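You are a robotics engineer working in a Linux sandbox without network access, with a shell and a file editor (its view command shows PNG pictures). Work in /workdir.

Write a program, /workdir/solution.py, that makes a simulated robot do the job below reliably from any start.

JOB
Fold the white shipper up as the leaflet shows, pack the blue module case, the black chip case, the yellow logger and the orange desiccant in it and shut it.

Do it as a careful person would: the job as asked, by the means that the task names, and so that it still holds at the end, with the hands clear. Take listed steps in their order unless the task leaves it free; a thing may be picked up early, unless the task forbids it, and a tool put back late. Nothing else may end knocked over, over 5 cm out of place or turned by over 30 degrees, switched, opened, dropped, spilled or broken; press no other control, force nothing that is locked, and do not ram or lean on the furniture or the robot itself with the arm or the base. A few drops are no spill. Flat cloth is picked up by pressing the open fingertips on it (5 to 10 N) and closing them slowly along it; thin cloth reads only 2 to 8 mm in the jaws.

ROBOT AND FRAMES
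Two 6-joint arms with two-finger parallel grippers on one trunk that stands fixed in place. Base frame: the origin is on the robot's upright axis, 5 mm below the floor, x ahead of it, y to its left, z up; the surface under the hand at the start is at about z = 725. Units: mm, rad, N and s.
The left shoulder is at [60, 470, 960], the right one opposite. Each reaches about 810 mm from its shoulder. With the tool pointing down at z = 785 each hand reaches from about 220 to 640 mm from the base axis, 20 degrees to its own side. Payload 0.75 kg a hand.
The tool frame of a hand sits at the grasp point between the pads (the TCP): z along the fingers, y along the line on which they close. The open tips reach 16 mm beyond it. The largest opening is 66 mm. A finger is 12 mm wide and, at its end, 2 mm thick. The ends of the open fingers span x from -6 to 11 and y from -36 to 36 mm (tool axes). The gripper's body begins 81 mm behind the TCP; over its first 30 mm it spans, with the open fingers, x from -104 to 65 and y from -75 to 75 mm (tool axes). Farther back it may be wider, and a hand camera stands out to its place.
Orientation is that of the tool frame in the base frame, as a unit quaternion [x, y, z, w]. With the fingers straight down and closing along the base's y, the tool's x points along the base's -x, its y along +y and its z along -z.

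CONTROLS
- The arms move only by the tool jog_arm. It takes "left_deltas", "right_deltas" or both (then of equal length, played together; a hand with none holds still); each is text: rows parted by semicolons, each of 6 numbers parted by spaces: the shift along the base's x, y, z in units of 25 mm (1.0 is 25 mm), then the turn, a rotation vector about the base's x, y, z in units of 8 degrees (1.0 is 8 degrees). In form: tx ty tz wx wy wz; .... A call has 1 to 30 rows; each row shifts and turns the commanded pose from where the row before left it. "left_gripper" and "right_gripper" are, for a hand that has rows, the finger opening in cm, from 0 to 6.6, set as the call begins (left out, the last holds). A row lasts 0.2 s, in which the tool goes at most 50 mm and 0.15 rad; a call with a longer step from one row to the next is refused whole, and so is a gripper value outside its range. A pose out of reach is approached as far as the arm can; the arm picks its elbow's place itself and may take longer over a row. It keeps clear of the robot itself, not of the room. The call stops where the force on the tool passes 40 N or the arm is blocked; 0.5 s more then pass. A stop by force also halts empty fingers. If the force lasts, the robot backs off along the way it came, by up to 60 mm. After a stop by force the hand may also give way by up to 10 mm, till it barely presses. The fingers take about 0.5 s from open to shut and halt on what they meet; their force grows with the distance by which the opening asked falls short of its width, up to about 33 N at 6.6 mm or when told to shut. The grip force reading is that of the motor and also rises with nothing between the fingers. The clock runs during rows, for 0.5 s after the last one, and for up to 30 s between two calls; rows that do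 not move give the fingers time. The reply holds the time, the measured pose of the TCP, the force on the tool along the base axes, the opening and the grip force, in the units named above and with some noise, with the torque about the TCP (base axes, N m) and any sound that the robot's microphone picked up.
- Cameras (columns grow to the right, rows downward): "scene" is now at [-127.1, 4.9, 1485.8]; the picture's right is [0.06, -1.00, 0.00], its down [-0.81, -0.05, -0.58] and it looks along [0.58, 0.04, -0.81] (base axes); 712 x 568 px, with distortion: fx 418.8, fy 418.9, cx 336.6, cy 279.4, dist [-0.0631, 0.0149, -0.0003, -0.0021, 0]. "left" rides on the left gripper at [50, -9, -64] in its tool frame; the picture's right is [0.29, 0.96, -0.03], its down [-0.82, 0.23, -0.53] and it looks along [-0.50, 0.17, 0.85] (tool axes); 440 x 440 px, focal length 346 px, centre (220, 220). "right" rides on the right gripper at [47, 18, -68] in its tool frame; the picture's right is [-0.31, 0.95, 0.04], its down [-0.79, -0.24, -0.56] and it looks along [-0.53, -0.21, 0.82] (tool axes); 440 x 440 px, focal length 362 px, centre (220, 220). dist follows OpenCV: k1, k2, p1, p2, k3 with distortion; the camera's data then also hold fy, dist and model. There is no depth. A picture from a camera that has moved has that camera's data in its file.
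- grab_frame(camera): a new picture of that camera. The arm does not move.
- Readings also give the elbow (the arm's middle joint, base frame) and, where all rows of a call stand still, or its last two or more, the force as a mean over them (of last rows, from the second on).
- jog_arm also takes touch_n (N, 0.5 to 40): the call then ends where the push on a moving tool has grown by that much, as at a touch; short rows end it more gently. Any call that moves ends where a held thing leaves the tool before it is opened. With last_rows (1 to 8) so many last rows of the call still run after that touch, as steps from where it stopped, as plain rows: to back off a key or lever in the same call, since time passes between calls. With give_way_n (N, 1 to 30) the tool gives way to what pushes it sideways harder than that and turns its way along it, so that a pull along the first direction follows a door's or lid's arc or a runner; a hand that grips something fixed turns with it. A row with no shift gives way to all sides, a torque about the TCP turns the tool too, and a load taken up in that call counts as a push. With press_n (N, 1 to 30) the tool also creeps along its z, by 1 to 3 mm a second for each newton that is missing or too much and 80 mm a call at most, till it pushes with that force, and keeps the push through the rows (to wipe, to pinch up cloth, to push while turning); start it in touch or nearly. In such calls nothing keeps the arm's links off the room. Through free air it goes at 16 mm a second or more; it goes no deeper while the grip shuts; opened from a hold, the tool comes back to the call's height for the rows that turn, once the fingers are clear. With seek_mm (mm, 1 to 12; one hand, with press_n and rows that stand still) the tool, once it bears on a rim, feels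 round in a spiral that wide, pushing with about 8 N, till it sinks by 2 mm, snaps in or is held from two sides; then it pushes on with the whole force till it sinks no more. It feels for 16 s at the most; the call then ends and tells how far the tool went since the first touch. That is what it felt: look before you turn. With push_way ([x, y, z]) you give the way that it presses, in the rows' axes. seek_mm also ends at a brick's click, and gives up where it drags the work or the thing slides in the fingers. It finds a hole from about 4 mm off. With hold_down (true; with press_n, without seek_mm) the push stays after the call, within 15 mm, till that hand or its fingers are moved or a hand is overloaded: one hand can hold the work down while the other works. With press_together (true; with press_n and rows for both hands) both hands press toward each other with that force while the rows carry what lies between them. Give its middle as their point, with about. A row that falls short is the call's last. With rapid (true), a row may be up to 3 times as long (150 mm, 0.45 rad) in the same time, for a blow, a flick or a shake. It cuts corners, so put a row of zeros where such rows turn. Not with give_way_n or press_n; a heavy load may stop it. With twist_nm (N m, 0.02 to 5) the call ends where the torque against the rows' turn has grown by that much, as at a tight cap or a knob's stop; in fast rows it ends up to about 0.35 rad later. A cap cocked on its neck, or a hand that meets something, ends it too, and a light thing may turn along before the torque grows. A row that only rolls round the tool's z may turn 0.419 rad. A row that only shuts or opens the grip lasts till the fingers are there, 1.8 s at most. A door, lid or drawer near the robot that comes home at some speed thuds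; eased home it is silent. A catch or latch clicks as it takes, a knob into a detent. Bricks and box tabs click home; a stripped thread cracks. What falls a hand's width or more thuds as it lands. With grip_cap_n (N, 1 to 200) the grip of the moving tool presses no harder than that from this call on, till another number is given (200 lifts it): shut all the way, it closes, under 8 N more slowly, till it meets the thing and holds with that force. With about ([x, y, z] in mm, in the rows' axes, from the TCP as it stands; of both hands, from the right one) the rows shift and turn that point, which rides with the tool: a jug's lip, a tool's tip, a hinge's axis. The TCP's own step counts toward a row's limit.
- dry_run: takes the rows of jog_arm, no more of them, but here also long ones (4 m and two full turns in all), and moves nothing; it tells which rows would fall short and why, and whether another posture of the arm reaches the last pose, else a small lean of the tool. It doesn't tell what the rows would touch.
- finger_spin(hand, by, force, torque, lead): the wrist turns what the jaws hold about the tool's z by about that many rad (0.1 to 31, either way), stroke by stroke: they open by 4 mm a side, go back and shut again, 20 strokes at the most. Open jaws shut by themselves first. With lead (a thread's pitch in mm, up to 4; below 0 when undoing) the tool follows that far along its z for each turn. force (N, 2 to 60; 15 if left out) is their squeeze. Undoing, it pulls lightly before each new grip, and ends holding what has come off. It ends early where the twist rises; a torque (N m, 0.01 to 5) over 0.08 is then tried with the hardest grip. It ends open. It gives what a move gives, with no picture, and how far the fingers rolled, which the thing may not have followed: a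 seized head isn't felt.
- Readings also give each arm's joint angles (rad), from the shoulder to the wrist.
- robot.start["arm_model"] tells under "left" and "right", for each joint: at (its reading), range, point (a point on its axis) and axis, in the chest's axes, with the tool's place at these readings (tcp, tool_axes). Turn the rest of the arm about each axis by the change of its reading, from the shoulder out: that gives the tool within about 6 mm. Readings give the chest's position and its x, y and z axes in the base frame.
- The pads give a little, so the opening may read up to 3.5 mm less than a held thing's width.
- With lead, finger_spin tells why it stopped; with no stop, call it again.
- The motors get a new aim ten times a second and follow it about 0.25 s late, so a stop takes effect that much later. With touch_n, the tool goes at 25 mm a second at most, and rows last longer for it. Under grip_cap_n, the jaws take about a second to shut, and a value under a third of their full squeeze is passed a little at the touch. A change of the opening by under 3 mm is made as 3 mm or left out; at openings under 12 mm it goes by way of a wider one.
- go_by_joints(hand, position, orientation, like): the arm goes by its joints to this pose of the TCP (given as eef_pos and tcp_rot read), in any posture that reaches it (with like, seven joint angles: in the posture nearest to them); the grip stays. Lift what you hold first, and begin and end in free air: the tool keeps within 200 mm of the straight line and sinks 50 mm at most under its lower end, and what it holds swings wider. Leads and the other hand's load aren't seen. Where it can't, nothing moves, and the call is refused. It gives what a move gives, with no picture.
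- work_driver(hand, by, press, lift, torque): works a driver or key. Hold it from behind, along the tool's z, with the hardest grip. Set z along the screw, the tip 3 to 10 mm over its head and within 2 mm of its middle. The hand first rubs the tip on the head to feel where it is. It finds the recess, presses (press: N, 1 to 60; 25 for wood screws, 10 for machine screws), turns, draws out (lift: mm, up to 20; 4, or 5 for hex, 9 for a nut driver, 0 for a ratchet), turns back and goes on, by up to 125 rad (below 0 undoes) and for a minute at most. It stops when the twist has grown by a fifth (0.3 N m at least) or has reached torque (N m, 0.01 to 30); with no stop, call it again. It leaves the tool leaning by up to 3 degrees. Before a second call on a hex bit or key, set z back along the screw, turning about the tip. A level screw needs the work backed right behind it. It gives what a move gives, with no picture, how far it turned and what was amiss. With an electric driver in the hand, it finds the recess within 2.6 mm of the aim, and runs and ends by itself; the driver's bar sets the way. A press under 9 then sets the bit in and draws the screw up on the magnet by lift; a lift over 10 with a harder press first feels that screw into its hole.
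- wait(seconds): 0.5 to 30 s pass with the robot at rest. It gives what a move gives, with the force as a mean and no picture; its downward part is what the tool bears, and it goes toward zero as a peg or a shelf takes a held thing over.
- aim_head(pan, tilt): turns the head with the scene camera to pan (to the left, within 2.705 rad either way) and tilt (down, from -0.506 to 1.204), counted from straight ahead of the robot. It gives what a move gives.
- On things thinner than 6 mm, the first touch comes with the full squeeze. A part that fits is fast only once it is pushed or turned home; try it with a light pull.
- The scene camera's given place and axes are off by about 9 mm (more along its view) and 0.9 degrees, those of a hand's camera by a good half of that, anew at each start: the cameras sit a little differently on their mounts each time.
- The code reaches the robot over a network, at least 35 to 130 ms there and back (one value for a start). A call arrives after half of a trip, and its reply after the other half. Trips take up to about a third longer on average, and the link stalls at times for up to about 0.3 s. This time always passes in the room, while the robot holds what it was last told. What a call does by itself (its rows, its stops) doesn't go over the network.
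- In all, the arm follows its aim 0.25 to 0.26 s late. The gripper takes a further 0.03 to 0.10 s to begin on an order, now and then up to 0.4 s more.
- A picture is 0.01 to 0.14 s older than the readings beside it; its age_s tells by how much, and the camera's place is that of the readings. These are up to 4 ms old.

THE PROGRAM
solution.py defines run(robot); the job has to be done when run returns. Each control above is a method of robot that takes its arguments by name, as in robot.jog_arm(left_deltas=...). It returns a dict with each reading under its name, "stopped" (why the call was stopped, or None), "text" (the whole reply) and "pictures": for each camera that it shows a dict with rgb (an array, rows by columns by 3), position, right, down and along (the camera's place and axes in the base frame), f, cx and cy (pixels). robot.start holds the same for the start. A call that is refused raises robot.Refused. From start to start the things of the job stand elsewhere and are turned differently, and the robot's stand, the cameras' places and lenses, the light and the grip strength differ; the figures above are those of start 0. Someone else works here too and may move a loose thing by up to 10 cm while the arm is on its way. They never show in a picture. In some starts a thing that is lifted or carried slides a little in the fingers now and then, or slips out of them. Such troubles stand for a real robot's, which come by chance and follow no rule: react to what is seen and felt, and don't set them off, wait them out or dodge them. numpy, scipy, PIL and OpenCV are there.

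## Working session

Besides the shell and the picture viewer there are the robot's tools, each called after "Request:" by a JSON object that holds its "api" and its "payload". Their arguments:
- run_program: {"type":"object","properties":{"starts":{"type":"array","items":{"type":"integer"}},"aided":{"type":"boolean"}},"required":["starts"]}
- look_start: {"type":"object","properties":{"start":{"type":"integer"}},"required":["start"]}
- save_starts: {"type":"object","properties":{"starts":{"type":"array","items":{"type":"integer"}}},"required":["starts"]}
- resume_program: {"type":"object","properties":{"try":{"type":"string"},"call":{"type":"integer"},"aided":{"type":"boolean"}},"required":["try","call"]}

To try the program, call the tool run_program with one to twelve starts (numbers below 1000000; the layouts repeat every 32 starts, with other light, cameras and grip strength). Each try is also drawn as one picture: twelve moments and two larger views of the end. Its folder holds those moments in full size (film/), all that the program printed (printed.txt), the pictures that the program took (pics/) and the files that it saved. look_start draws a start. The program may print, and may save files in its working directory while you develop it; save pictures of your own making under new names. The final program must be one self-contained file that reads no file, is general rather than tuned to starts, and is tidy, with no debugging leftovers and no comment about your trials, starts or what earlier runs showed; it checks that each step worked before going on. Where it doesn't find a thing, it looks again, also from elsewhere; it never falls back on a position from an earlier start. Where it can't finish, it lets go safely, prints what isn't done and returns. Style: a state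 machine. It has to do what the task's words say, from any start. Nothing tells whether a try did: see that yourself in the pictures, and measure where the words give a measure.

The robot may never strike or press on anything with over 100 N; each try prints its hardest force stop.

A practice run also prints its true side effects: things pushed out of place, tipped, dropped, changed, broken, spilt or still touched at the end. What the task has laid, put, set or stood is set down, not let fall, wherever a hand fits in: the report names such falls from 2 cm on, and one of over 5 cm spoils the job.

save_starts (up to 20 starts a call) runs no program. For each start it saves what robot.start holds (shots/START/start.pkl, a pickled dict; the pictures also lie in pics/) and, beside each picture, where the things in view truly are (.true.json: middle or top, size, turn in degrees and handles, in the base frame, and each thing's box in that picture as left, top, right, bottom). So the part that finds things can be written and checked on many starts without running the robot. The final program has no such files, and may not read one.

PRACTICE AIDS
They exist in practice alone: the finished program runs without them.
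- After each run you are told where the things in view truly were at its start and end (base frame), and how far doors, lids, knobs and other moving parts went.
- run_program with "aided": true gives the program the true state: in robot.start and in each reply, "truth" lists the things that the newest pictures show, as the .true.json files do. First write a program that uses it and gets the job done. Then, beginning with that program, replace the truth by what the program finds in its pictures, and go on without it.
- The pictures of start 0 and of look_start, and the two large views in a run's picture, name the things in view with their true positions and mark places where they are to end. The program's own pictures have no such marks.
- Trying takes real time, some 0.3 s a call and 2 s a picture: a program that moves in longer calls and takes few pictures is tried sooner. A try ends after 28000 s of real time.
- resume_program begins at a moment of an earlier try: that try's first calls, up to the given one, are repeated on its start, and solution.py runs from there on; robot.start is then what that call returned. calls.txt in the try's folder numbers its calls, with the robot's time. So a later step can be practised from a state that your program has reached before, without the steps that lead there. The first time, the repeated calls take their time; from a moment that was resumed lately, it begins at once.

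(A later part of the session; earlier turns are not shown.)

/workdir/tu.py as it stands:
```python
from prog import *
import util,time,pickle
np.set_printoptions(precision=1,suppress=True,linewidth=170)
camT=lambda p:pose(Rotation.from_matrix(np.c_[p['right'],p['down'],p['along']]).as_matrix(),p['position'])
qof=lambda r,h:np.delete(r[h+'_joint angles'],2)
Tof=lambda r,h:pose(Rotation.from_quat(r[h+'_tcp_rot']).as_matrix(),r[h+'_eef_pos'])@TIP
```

```bash
cd /workdir && ls && wc -l src/*.py && cat mock.py | head -120
```

```text
__pycache__
build.sh
c1.py
c2.py
c3.py
c4.py
c5.py
dev0.py
dev1.py
dev2.py
dry.py
e1.py
ed.py
ei.py
ev.py
ev0.txt
ev1.txt
ev_0.4_0.txt
ev_0.4_1.txt
ev_0_0.txt
ev_0_1.txt
ex.py
ex_old9.py
fin.sh
fk.py
fm.py
fr.py
geo.py
good_prog.py
harness.py
hk.py
im.py
kin.py
last.sh
lf.py
lg.py
lk.py
lp.py
lq.py
mk.sh
mock.py
mont.py
ms.sh
ms.txt
o.sh
o1.py
o2.py
oo.py
pics
pk.py
prog.py
runs
shots
sol.sh
sol_d.py
solution.py
src
src_118
src_120
src_pinch
src_pinlift
start0
sv.py
t.py
t1.py
t2.py
t3.py
t4.py
t5.py
t6.py
t7.py
t8.py
t9.py
tu.py
util.py
v
vis0.py
vw.py
  183 src/1_kin.py
  239 src/2_model.py
  333 src/3_vision.py
  292 src/4_motion.py
   73 src/5_plan.py
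  351 src/6_skills.py
  429 src/7_job.py
 1900 total
"""offline kinematic check: mock.py first last [starts...]"""
from tu import *
import prog,sys,traceback,harness
from multiprocessing import Pool
class Refused(Exception): pass
def edgepts(P): return np.vstack([np.linspace(a,b,5) for a,b in itertools.combinations(P,2)])
class Mock:
    Refused=Refused
    def __init__(s,i): s.start=util.start(i);s.T={h:Tof(s.start,h)@inv(TIP) for h in SIDE};s.w=dict.fromkeys(SIDE,66);s.worst={};s.rows=0;s.held=0
    def note(s,k,v):
        if v<s.worst.get(k,(1e9,))[0]: s.worst[k]=(round(v,2 if abs(v)<1 else None),[f.lineno for f in traceback.extract_stack() if f.filename.endswith('prog.py')][:2])
    def reply(s):
        r=dict(text='',stopped=None)
        for h,a in s.job.rig.arms.items(): r.update({h+'_joint angles':np.insert(a.target,2,0),h+'_gripper_width':s.w[h],h+'_ft_force':[0,0,0],h+'_eef_pos':s.T[h][:3,3],h+'_tcp_rot':Rotation.from_matrix(s.T[h][:3,:3]).as_quat()})
        return r
    def go_by_joints(s,**k): return s.reply()
    def wait(s,seconds): s.rows+=seconds*5;return s.reply()
    def jog_arm(s,**k):
        for h in SIDE:
            if h+'_gripper' in k: s.w[h]=max(k[h+'_gripper']*10,s.held if k.get('grip_cap_n')==20 else 0)
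            if h+'_deltas' in k:
                R=np.array([r.split() for r in k[h+'_deltas'].split(';')],float);s.note('row',min(1-norm(R[:,:3],axis=1).max()/2,1-rad(norm(R[:,3:],axis=1).max()*8)/.15))
        s.rows+=len(R)+3;return s.reply()
def one(i):
    m=Mock(i%32);j=m.job=Job(m);t=util.truth(i%32);w=t['white shipper'];rng=np.random.default_rng(i);z=w['centre'][2]-1.5 if i<32 else rng.uniform(712,732);out=[]
    B=pose(rz(rad(w['yaw'])),[*w['centre'][:2],z]);B=B@np.diag([np.sign(B[0,0]),1,1,1])
    I={n:Item(n,np.r_[t[n]['centre'][:2],z],t[n]['yaw'],np.array(t[n]['size'][:2])) for n in ITEMS}
    fl={h:Flaws(joints=rad(rng.normal(0,[1,.4,.3,3,1.2,1.8]))) for h in SIDE}
    m.aim_head=lambda **k:m.reply();j.rig.scene=lambda *a:None;prog.search_shipper=lambda *a:0;prog.lid_is_down=lambda *a:1;prog.find_blank=lambda v:B;prog.find_camera=lambda *a:0;prog.find_fingers=lambda *a:0;prog.calibrate=lambda *a:(fl,np.eye(4),B,25);rh=j.rock_home;j.rock_home=lambda:(rh(),setattr(j.rig,'clicks',dict(left=9,right=9,scene=1)));ro=j.roll_over;j.roll_over=lambda:(i%2 and (j.rig.rest(),j.box.folds.update({'wall top':55,'inner wall':49})),ro())
    for a in j.rig.arms.values(): a.view=lambda **k:None
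    def fi(v,n,*a): m.held=I[n].size[1]*(a[-1]<1);return I[n]
    prog.shows_at=lambda *a:True;prog.find_item=fi;prog.is_bare=lambda v,p,h:all(np.abs(item_cloud(it)-p)[:,:2].max(1).min()>h+8 for it in I.values())
    last=[None]
    def look():
        if i>=32 and (j.box.loose or last[0] is not j.box.frame):
            e=rng.normal(0,[3,3,1]);j.box.frame=j.box.frame@pose(rz(rad(e[2])),[*e[:2],0])
        last[0]=j.box.frame;j.box.loose={};j.rig.obstacles=j.box.cloud();m.held=0;return 0
    j.look=look;tr=j.transfer;play=j.rig.play
    def transfer(n,g,*a):
        r=tr(n,g,*a);I[n]=I[n]._replace(place=g[0][:3,3],yaw=0);m.held=0
        if len(g)>1: out.append(n[:3])
        return r
    j.transfer=transfer
    def play2(*moves,cap=None):
        A=j.rig.arms;P={h:[a.aim] for h,a in A.items()};P.update({v.arm.name:v.path for v in moves});play(*moves,cap=cap)
        for h,o in (('left','right'),('right','left')): m.note('cmd',hand_gap(A[h].command@TIP,m.w[h],apply(A[o].aim,np.vstack([edgepts(p) for p in hand_parts(m.w[o])]))))
        for k in range(0,max(map(len,P.values())),2):
            T={h:p[min(k,len(p)-1)] for h,p in P.items()}
            if norm(T['left'][:3,3]-T['right'][:3,3])<350: m.note('arms',hand_gap(T['left'],m.w['left'],apply(T['right'],np.vstack([edgepts(p) for p in hand_parts(m.w['right'])]))))
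            for v in moves:
                h=v.arm.name;q=v.arm.joints(T[h]);H=np.vstack([apply(x,np.vstack(HAND_PARTS)) for x in (T[h],forward(h,q))])
                m.note('body',np.maximum(H[:,0]-197,H[:,2]-870).min());m.note('q5',q[4]);m.note('q3',q[2]);m.note('lim',min(*(HIGH-q),*(q-LOW)))
    j.rig.play=play2
    try:
        prog.print=lambda t:out.append('['+t[:38]+(str([f.name for f in traceback.extract_tb(sys.exc_info()[2])][2:4]) if sys.exc_info()[2] else '')+']')
        while (n:=j.state): j.advance();out+=["%d,%d"%tuple(j.place[:2,3])]*(n=="survey")
    except Setback as e: out.append(('SETBACK',n,str(e),[f.lineno for f in traceback.extract_tb(e.__traceback__) if f.filename.endswith('prog.py')][:4]))
    except Exception: out.append(traceback.format_exc()[-400:])
    lim=dict(cmd=-99,row=.03,arms=5,body=-2,q5=.12,q3=.5,lim=0)
    return ' '.join(map(str,[i,*out,*[f'{k}:{v[0]}@{v[1]}'.replace(' ','') for k,v in m.worst.items() if v[0]<lim[k]]]))
if __name__=='__main__':
    with Pool(2) as p:
        for o in p.imap(one,list(map(int,sys.argv[1:])) or range(32)): print(o,flush=True)
```

```bash
cd /workdir && cat src/7_job.py
```

```text
# ---------------------------------------------------------------- the job

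SIDES, FRONT_EARS, BACK_EARS, WINGS = ([f'{end} {name}' for end in ENDS]
                                       for name in ('side', 'front ear', 'back ear', 'wing'))
LOCKED = {'front wall': 90, 'wall top': 90, 'inner wall': 90, 'far front ear': 90, 'near front ear': 90,
          'far side': 90, 'near side': 90}


STEPS = {'sides': 'the sides are not folded up', 'ears': 'the ears are not folded in',
         'front_wall': 'the front wall is not raised', 'lock': 'the front wall is not locked',
         'back_wall': 'the back wall is not raised', 'wings': 'the wings are not folded',
         'flap': 'the flap is not folded', 'pack': 'not all four items are packed',
         'shut': 'the shipper is not shut'}
MOST_SETBACKS = 7
SQUEEZES = (14, 13, 15, 12, 16)
TRAY_PLACE, LID_PLACE, PACKING_PLACE = (419, -57), (420, -88), (392, 0)


class Job(Skills):
    """The state machine. Each state does what is still missing of its step and names the next state."""

    def __init__(self, robot):
        super().__init__(robot)
        self.state, self.undone, self.setbacks, self.lifts = 'survey', list(STEPS), 0, 0
        self.place = self.slots = None

    def advance(self):
        try:
            self.state = getattr(self, self.state)()
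        except Setback as setback:
            print(f'{self.state}: {setback}')
            self.setbacks += 1
            self.state = 'recover' if self.setbacks <= MOST_SETBACKS else 'give_up'

    def go_on(self):
        return 'clear' if self.misplacement() > 2.2 else self.undone[0]

    def step_done(self):
        self.undone, self.setbacks, self.lifts = self.undone[1:], 0, 0
        return self.go_on() if self.undone else None

    def recover(self):
        self.rig.let_go()
        if self.box is None:
            return 'survey'
        if self.box.rocked:
            self.level()
        self.look()
        return 'clear'

    def give_up(self):
        with suppress(Setback):
            self.rig.let_go()
        print('Not done: ' + '; '.join(STEPS[step] for step in self.undone) + '.')

    def misplacement(self):
        frame = self.box.frame
        return max(norm((frame - self.place)[:3, 3]) / 7, norm(turn_between(frame, self.place)) / 0.04)

    def survey(self):
        """Finds the blank, and learns from its outline where the hands and the cameras truly are."""
        rig, sights, fingers = self.rig, [], {}
        rig.call('aim_head', pan=0, tilt=0.93)
        for arm in rig.arms.values():
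            arm.sync()
        rig.park()
        frame = find_blank(rig.scene())
        if frame is None:
            raise Setback('the blank is not in view')
        for name, arm in rig.arms.items():
            for tip in viewpoints(arm, frame, 12 + 2 * self.setbacks, seed=self.setbacks):
                arm.travel(tip)
                view = arm.view(slack=5)
                sights.append(Sight(name, arm.q, view, find_camera(view, frame)))
            rig.park(arm)
            fingers[name] = find_fingers([sight.view for sight in sights if sight.name == name], arm.mount)
        mounts = {name: arm.mount for name, arm in rig.arms.items()}
        sights = [sight for sight in sights if sight.camera is not None]
        flaws, head, frame, agreeing = calibrate(rig.scene(TABLE_RIM), sights, mounts, fingers, frame)
        if min(agreeing['left'], agreeing['right']) < 6 or not agreeing['scene']:
            raise Setback('the pictures of the blank do not agree')
        for name, arm in rig.arms.items():
            arm.flaws = flaws[name]
        rig.head, self.box = head, Shipper(frame)
        self.back, self.front = list(rig.arms.values())[::int(self.box.sense)]
        self.place = self.box.square_at(*TRAY_PLACE)
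        return 'clear'

    def clear(self):
        """Moves the items out of the way of the shipper and the hands."""
        frames = [self.box.frame] + line(self.box.frame, self.place, 20, 0.08)
        front = -130 if self.box.locked else -212
        zones = [(frame, (162, front, 360)) for frame in frames] + [(self.place, (180, front - 8, 378))]

        def in_the_way(points):
            places = [(apply(inv(frame), points), limits) for frame, limits in zones]
            return any(np.any((abs(p[:, 0]) < x) & (low < p[:, 1]) & (p[:, 1] < high)) for p, (x, low, high) in places)

        if self.undone[0] in ('pack', 'shut'):
            return 'square'
        for _ in range(8):
            self.find_items()
            name = next((name for name, item in self.items.items() if in_the_way(item_cloud(item))), None)
            if name is None:
                return 'square'
            side = np.sign(self.items[name].place[1] - self.box.frame[1, 3])
            spots = [spot for spot in corners(range(330, 571, 30), side * np.arange(340, 551, 30), [self.box.floor])
                     if not in_the_way(spot + corners([-70, 70], [-70, 70], [0])) and is_bare(self.scene, spot, 62)]
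            if not spots:
                raise Setback(f'there is no room for the {name}')
            spot = min(spots, key=lambda spot: norm(spot[:2] - [420, 420 * side]))
            self.transfer(name, [item_pose(spot, yaw) for yaw in (0, -30, 30)])
        raise Setback('the items keep getting in the way')

    def side_grip(self, sides, goal, least):
        """The hand, and its place on one of the sides, for taking the shipper to a goal."""
        def options():
            for name, along, lean, arm in itertools.product(sides, (55, 30, 0, -30, -55), (10, 0, 20, -10, 30),
                                                            (self.back, self.front)):
                azimuth = self.azimuth(arm)
                crease = Crease(self.box, name, along * np.sign(azimuth), lean, azimuth)
                held = inv(self.box.frame) @ crease.at(8, 32)
                poses = [between(self.box.frame, goal, t) @ held for t in (0, 0.5, 1)]
                yield arm.ease(*poses, crease.at(20, 80), crease.at(20, 5)), (arm, crease)
        return easiest(options(), least)

    def square(self):
        """Slides the shipper to where both hands reach all of it."""
        for lenience in (1, 1, 1, 1.2, 1.5, 2):
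            self.rig.rest()
            self.look()
            if self.misplacement() < lenience:
                return self.undone[0]
            raised = [name for name in sorted(SIDES, key=self.box.folds.get)[::-1] if self.box.folds[name] >= 24]
            for share, least in ((1, 0.2), (0.5, 0.2), (0.25, 0.1), (0.25, -0.3)):
                with suppress(Setback):
                    goal = between(self.box.frame, self.place, share)
                    holds = (self.side_grip(raised, goal, least) if raised else
                             self.opposite_holds(['inner wall', 'flap'], (0, 25, -25, 56, -56), goal, least))
                    break
            else:
                raise Setback('no hand reaches the shipper')
            if raised:
                self.drag(*holds, goal)
            else:
                self.slide(holds, goal)
        raise Setback('the shipper does not come to lie square')

    def set_folds(self, leasts, most, pin, fold):
        """Folds each crease to `most` while the other hand pins the shipper, and farther if it springs back too far."""
        mosts = dict.fromkeys(leasts, most)
        for attempt in range(4):
            lacks = {name: least - self.box.folds[name] for name, least in leasts.items()}
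            short = [name for name in leasts if lacks[name] > attempt]
            if not short:
                return
            if attempt == 3:
                raise Setback(' and '.join(short) + ' will not stay folded')
            with pin():
                for name in short:
                    if attempt and lacks[name] < 12:
                        mosts[name] += 3 + lacks[name]
                    fold(name, mosts[name], attempt)
            self.look()

    def count_lift(self, names):
        self.lifts = (self.lifts + 1) % (len(SQUEEZES) + 1)
        if not self.lifts:
            raise Setback(' and '.join(names) + ' will not come up')

    def start_folds(self, names, pair, alongs):
        """Lifts those named of two opposite panels by their edges, with another squeeze each time."""
        self.count_lift(names)
        self.lift(self.opposite_holds(pair, alongs), names, SQUEEZES[self.lifts - 1])
        self.look()
        return self.go_on()

    def sides(self):
        """Bends over the sides that have come up far enough or, if neither has, lifts them."""
        box, leasts, enough = self.box, {'far side': 83, 'near side': 86}, 23 - 1.5 * self.lifts
        short = {name: box.folds[name] for name in SIDES if box.folds[name] < leasts[name] - 3}
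        if not short:
            return self.step_done()
        if max(short.values()) < enough:
            return self.start_folds(list(short), SIDES, (20, 0, 45, -25, -50))
        self.set_folds({name: leasts[name] for name in short if short[name] > 0.85 * enough}, 150,
                       lambda: self.pinned(self.back, 25),
                       lambda name, *how: self.bend(self.front, Crease(box, name, -20, 37, -90), *how))
        self.lifts = 0
        return self.go_on()

    def back_ears(self, pin):
        self.set_folds(dict.fromkeys(BACK_EARS, 85.5), 153, pin,
                       lambda name, angle, _: self.swing_ear(self.back, name, angle, 42))

    def ears(self):
        self.set_folds(dict.fromkeys(FRONT_EARS, 73), 136, lambda: self.pinned(self.back, 25),
                       lambda name, angle, _: self.swing_ear(self.front, name, angle, 33))
        self.back_ears(lambda: self.pinned(self.front, -25, lean=22, force=16))
        return self.step_done()

    def front_wall(self):
        """Raises the front wall against the ears and gives its top a first roll."""
        arm, box = self.front, self.box
        crease = Crease(box, 'front wall', 0, 0, 180)

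        def at(u, z):
            return crease.at(u, z, -25, -15)

        if max(box.folds['front wall'], box.folds['inner wall']) < 9:
            return self.start_folds(['inner wall'], ['inner wall', 'flap'], [0])
        self.hold(self.back, 35)
        u, z = on_inner_wall(box.folds['front wall'], box.folds['wall top'] + box.folds['inner wall'])
        arm.travel(at(max(u + 24, 114 - z), z + 50), grip=30)
        arm.land(at(112, 5))
        box.expect({'front wall': 52, 'wall top': 14, 'inner wall': 38})
        sweep = ramp((0, 0), (0, 25), 12) + ramp((0, 25), (90, 45), 5) + ramp((90, 45), (90, 100), 5)
        arm.play(line(arm.aim, at(88, 5), 4) + [at(*on_inner_wall(*angles)) for angles in sweep])
        self.rig.wait(8)
        arm.play([at(*on_inner_wall(*angles)) for angles in ramp((90, 100), (45, 50), 7)])
        arm.rise(50)
        self.rig.rest(arm)
        self.look()
        if box.folds['front wall'] < 35:
            raise Setback('the front wall does not come up')
        return self.step_done()

    def across(self):
        return Crease(self.box, 'front wall', 38, -7, 180)

    def astride(self, width, *places):
        """The front hand across the front wall, with its inner fingertip at each of the places (u, z)."""
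        return [self.across().at(u, z, 0, width / 2 + 1) for u, z in places]

    def press_ridge(self, force):
        """Presses the top of the front wall down with the back hand, from inside."""
        def ridge(y, z):
            return self.box.at([-56, y, z], 60, 104, 194)

        if self.back.aim[2, 3] < self.box.floor + 30:
            self.back.rise(80)
            self.back.go(ridge(-10, 110), ridge(-95, 82))
            self.back.land(ridge(-95, 57))
        self.back.press(self.box.way(0, 7, -force))

    def roll_over(self):
        """Stands the front wall up, rolls the inner wall over the ears and squeezes the two together."""
        box, front = self.box, self.front
        if not self.back.push.any():
            self.hold(self.back, 42)
        low = box.folds['wall top'] + box.folds['inner wall'] > 75 or box.folds['front wall'] < 35
        width = 42 if low else 56
        if low:
            way = [self.across().at(u, z, -26, -width / 2) for u, z in ((64, 110), (64, 36), (0, 45))]
            way += self.astride(width, (-46, 47), (-43, 37))
        else:
            way = self.astride(width, (45, 125), (50, 72), (30, 72), (10, 80), (-12, 78), (-32, 66), (-37, 56))
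        front.travel(way[0], grip=width)
        box.expect({'front wall': 15})
        box.expect(LOCKED)
        front.go(way[1])
        front.go(*way[2:], step=5)
        self.press_ridge(14)
        front.go(*self.astride(width, (-34, 36)), step=3, push=down(5))
        for width, u, z in ((38, -28, 28), (26, -20, 22), (16, -13, 19)):
            front.go(*self.astride(width, (u, z)), step=6, grip=width, cap=14)
        self.rig.wait(DWELL)
        self.back.stay(push=down(2))
        for z, roll in ((19, 0), (12, 0), (11, -7), (11, -11)):
            if z < 19:
                front.go(*self.astride(front.width, (2 - front.width, z)), step=3, cap=8)
            front.go(self.across().at(-8, z, roll, 6), grip=0, push=down(0), cap=FULL_GRIP)
            if front.width < 11.5:
                return
            self.rig.wait(DWELL / 2)
        raise Setback('the inner wall does not go down')

    def rock_home(self):
        """Rocks the jaws on the rolled wall, which works the inner wall down until its tabs click."""
        front, crease = self.front, self.across()
        self.press_ridge(24)
        depth = 50 - max(crease.place(front.tip)[1], 19)
        for roll in (10, 0, 12) + (0, 14) * 5:
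            if self.rig.clicks < 2:
                width = (10 + depth * sin(max(0, roll - 5))) / cos(roll)
                front.go(crease.at(-8.5, 50 - (depth + 10 * sin(roll)) / cos(roll), roll, width / 2),
                         push=down(12), cap=FULL_GRIP if roll else 12)
        front.stay(push=down(0))
        front.stay(grip=24, cap=FULL_GRIP)
        front.go(crease.at(-3.5, 26), grip=40)
        self.rig.wait(DWELL)
        front.rise(60)
        self.rig.rest(front)
        self.rig.rest()

    def lock(self):
        if self.rig.clicks < 2:
            self.roll_over()
            self.rock_home()
        if self.rig.clicks < 2:
            raise Setback('the tabs did not click home')
        self.box.folds.update(LOCKED)
        self.box.loose, self.box.locked = {}, list(LOCKED)
        self.place = self.box.square_at(*LID_PLACE)
        return self.step_done()

    def fork(self, wall, lid, lean, y=278):
        """The open back hand with its lower fingertip on the outside of the lid."""
        return self.box.at(on_lid(y, wall, lid), lean, 90, 180, -OPEN / 2)

    def raise_lid(self):
        """Gets a fingertip under the lid and stands the back wall up. Gives the poses on the way."""
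        wall, lid = self.box.folds['back wall'], self.box.folds['lid']
        start = (max(0.6, wall + 0.77 * lid - 5), 0, np.interp(wall, (0, 30), (52, 60)))
        under, middle = (max(20, start[0]), 1, 59), (max(40, start[0]), 10, 60)
        self.back.travel(shift(z=70) @ self.fork(*start, 370), grip=OPEN)
        self.back.land(self.fork(*start, 370))
        self.box.expect({'back wall': 35, 'lid': 2})
        self.back.play(self.back.through(self.fork(*start, 320), self.fork(*under, 316), self.fork(*under), step=10)
                       + [self.fork(*a) for a in ramp(under, middle, 3) + ramp(middle, (90, 15, 43), 2.5)])

    def back_wall(self):
        arm, box = self.back, self.box
        if box.folds['back wall'] + box.folds['lid'] < 8:
            if box.folds['flap'] < 14:
                return self.start_folds(['flap'], ['front wall', 'flap'], [0])
            box.doubt(BACK_EARS, margin=25)
            self.look()
            self.back_ears(self.pinned_ridge)
        with self.pinned_ridge():
            self.raise_lid()
            self.rig.wait(4)
            arm.play([self.fork(*a) for a in ramp((90, 15, 43), (40, 10, 60), 3) + ramp((40, 10, 60), (20, 1, 58), 3)])
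            arm.go(self.fork(20, 1, 58, 380))
            self.rig.obstacles = box.cloud()
        self.rig.park()
        self.look()
        if box.folds['back wall'] < 18:
            raise Setback('the back wall does not come up')
        return self.step_done()

    def twist_up(self, grips, most):
        self.count_lift(grips)
        with self.pinned_ridge():
            for name, place in grips.items():
                self.twist(self.back, name, place, most)
        self.look()
        return self.go_on()

    def wings(self):
        """Starts the wings in the jaws, and bends them over against the table."""
        flat = {name: (4 + 121 * ENDS[name.split()[0]], 252) for name in WINGS if self.box.folds[name] < 24}
        if flat:
            return self.twist_up(flat, 105)
        self.set_folds({'far wing': 83, 'near wing': 90}, 149, self.pinned_lid,
                       lambda name, *how: self.bend(self.back, Crease(self.box, name, 220, 30, 90), *how))
        return self.step_done()

    def flap(self):
        if self.box.folds['flap'] < 55 - self.lifts:
            return self.twist_up({'flap': (0, 313)}, 122 + 6 * min(self.lifts, 1))
        self.place = self.box.square_at(*PACKING_PLACE)
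        return self.step_done()

    def plan_slots(self):
        """Two rows along the shipper, with each far place filled by the hand on its own side."""
        blue, black = (np.sign(self.items[name].place[1]) if name in self.items else 1 for name in (BLUE, BLACK))
        row, far = blue * self.box.sense, -blue * black
        return {BLUE: (30, 33 * row), ORANGE: (-58, 29 * row), BLACK: (46 * far, -29 * row), YELLOW: (-38 * far, -33 * row)}

    def pack(self):
        for _ in range(7):
            self.find_items()
            self.slots = self.slots or self.plan_slots()
            if not self.items:
                return self.step_done()
            name, frame = next(name for name in self.slots if name in self.items), self.box.frame
            yaw = deg(np.arctan2(frame[1, 0], frame[0, 0]))
            self.transfer(name, [item_pose(apply(frame, [*self.slots[name], CARD]), yaw)])
            self.packed[name] = self.slots[name]
        raise Setback('the items do not stay in the shipper')

    def shut(self):
        """Brings the lid down, tucks the flap in against the other hand and presses the lid home."""
        box, front, back = self.box, self.front, self.back

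        def straddle(lid, y=88.5, z=None):
            behind = np.array([0, y, z or 38 - 0.6 * (lid - 64)])
            above = on_lid(brentq(lambda s: norm(on_lid(s, 90, lid) - behind) - OPEN, 140, 230), 90, lid)
            lean = deg(np.arctan2(above[2] - behind[2], behind[1] - above[1]))
            return box.at((above + behind) / 2, lean, 90, 180)

        def tuck(lid, flap):
            return box.at(on_lid(323.5, 90, lid, flap) - [0, 1, 0], 24, -90, 180, -25)

        self.hold_ridge()
        self.raise_lid()
        back.play([self.fork(*a) for a in ramp((90, 15, 43), (90, 50, 35), 3) + ramp((90, 50, 35), (90, 64, 35), 2)])
        back.go(self.fork(90, 64, 35, 200), self.fork(90, 64, 26, 195), straddle(64, 88, 66), straddle(64, 106, 58),
                straddle(64, 106), straddle(64), step=6)
        front.stay(2, push=down(0))
        front.go(*[box.at([0, y, z], 64, -90, 180) for y, z in ((-74, 59), (-125, 64))])
        front.go(box.at([0, -115, 110], 24, -90, 180, -25), tuck(64, 45), grip=50)
        box.expect({'back wall': 89, 'lid': 92})
        box.folds.update({'flap': 86, 'far wing': 90, 'near wing': 90})
        self.rig.play(Move(front, [tuck(64, flap) for flap in range(50, 116, 5)], push=box.way(0, 7, -2)),
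                      Move(back, [back.aim], push=box.way(0, -7, 0)))
        self.rig.play(Move(front, [tuck(lid, 180 - lid) for lid in range(65, 82, 2)]),
                      Move(back, [straddle(lid) for lid in range(65, 82, 2)]))
        self.rig.play(Move(front, [front.aim], push=down(0)),
                      Move(back, [straddle(lid) for lid in range(82, 93, 2)], push=down(8)))
        front.go(*[shift(*box.way(0, y, z)) @ front.aim for y, z in ((-20, 15), (-90, 30))])
        self.rig.wait(15)
        back.stay(4, push=down(0))
        back.go(shift(*box.way(0, 20, 60)) @ back.aim, step=4)
        self.rig.obstacles = box.cloud()
        self.rig.park()
        self.rig.wait(5)
        view = self.rig.scene()
        if not lid_is_down(view, search_shipper(view, box.frame, box.folds)):
            raise Setback('the lid does not stay down')
        return self.step_done()


def run(robot):
    job = Job(robot)
    while job.state:
        job.advance()
```

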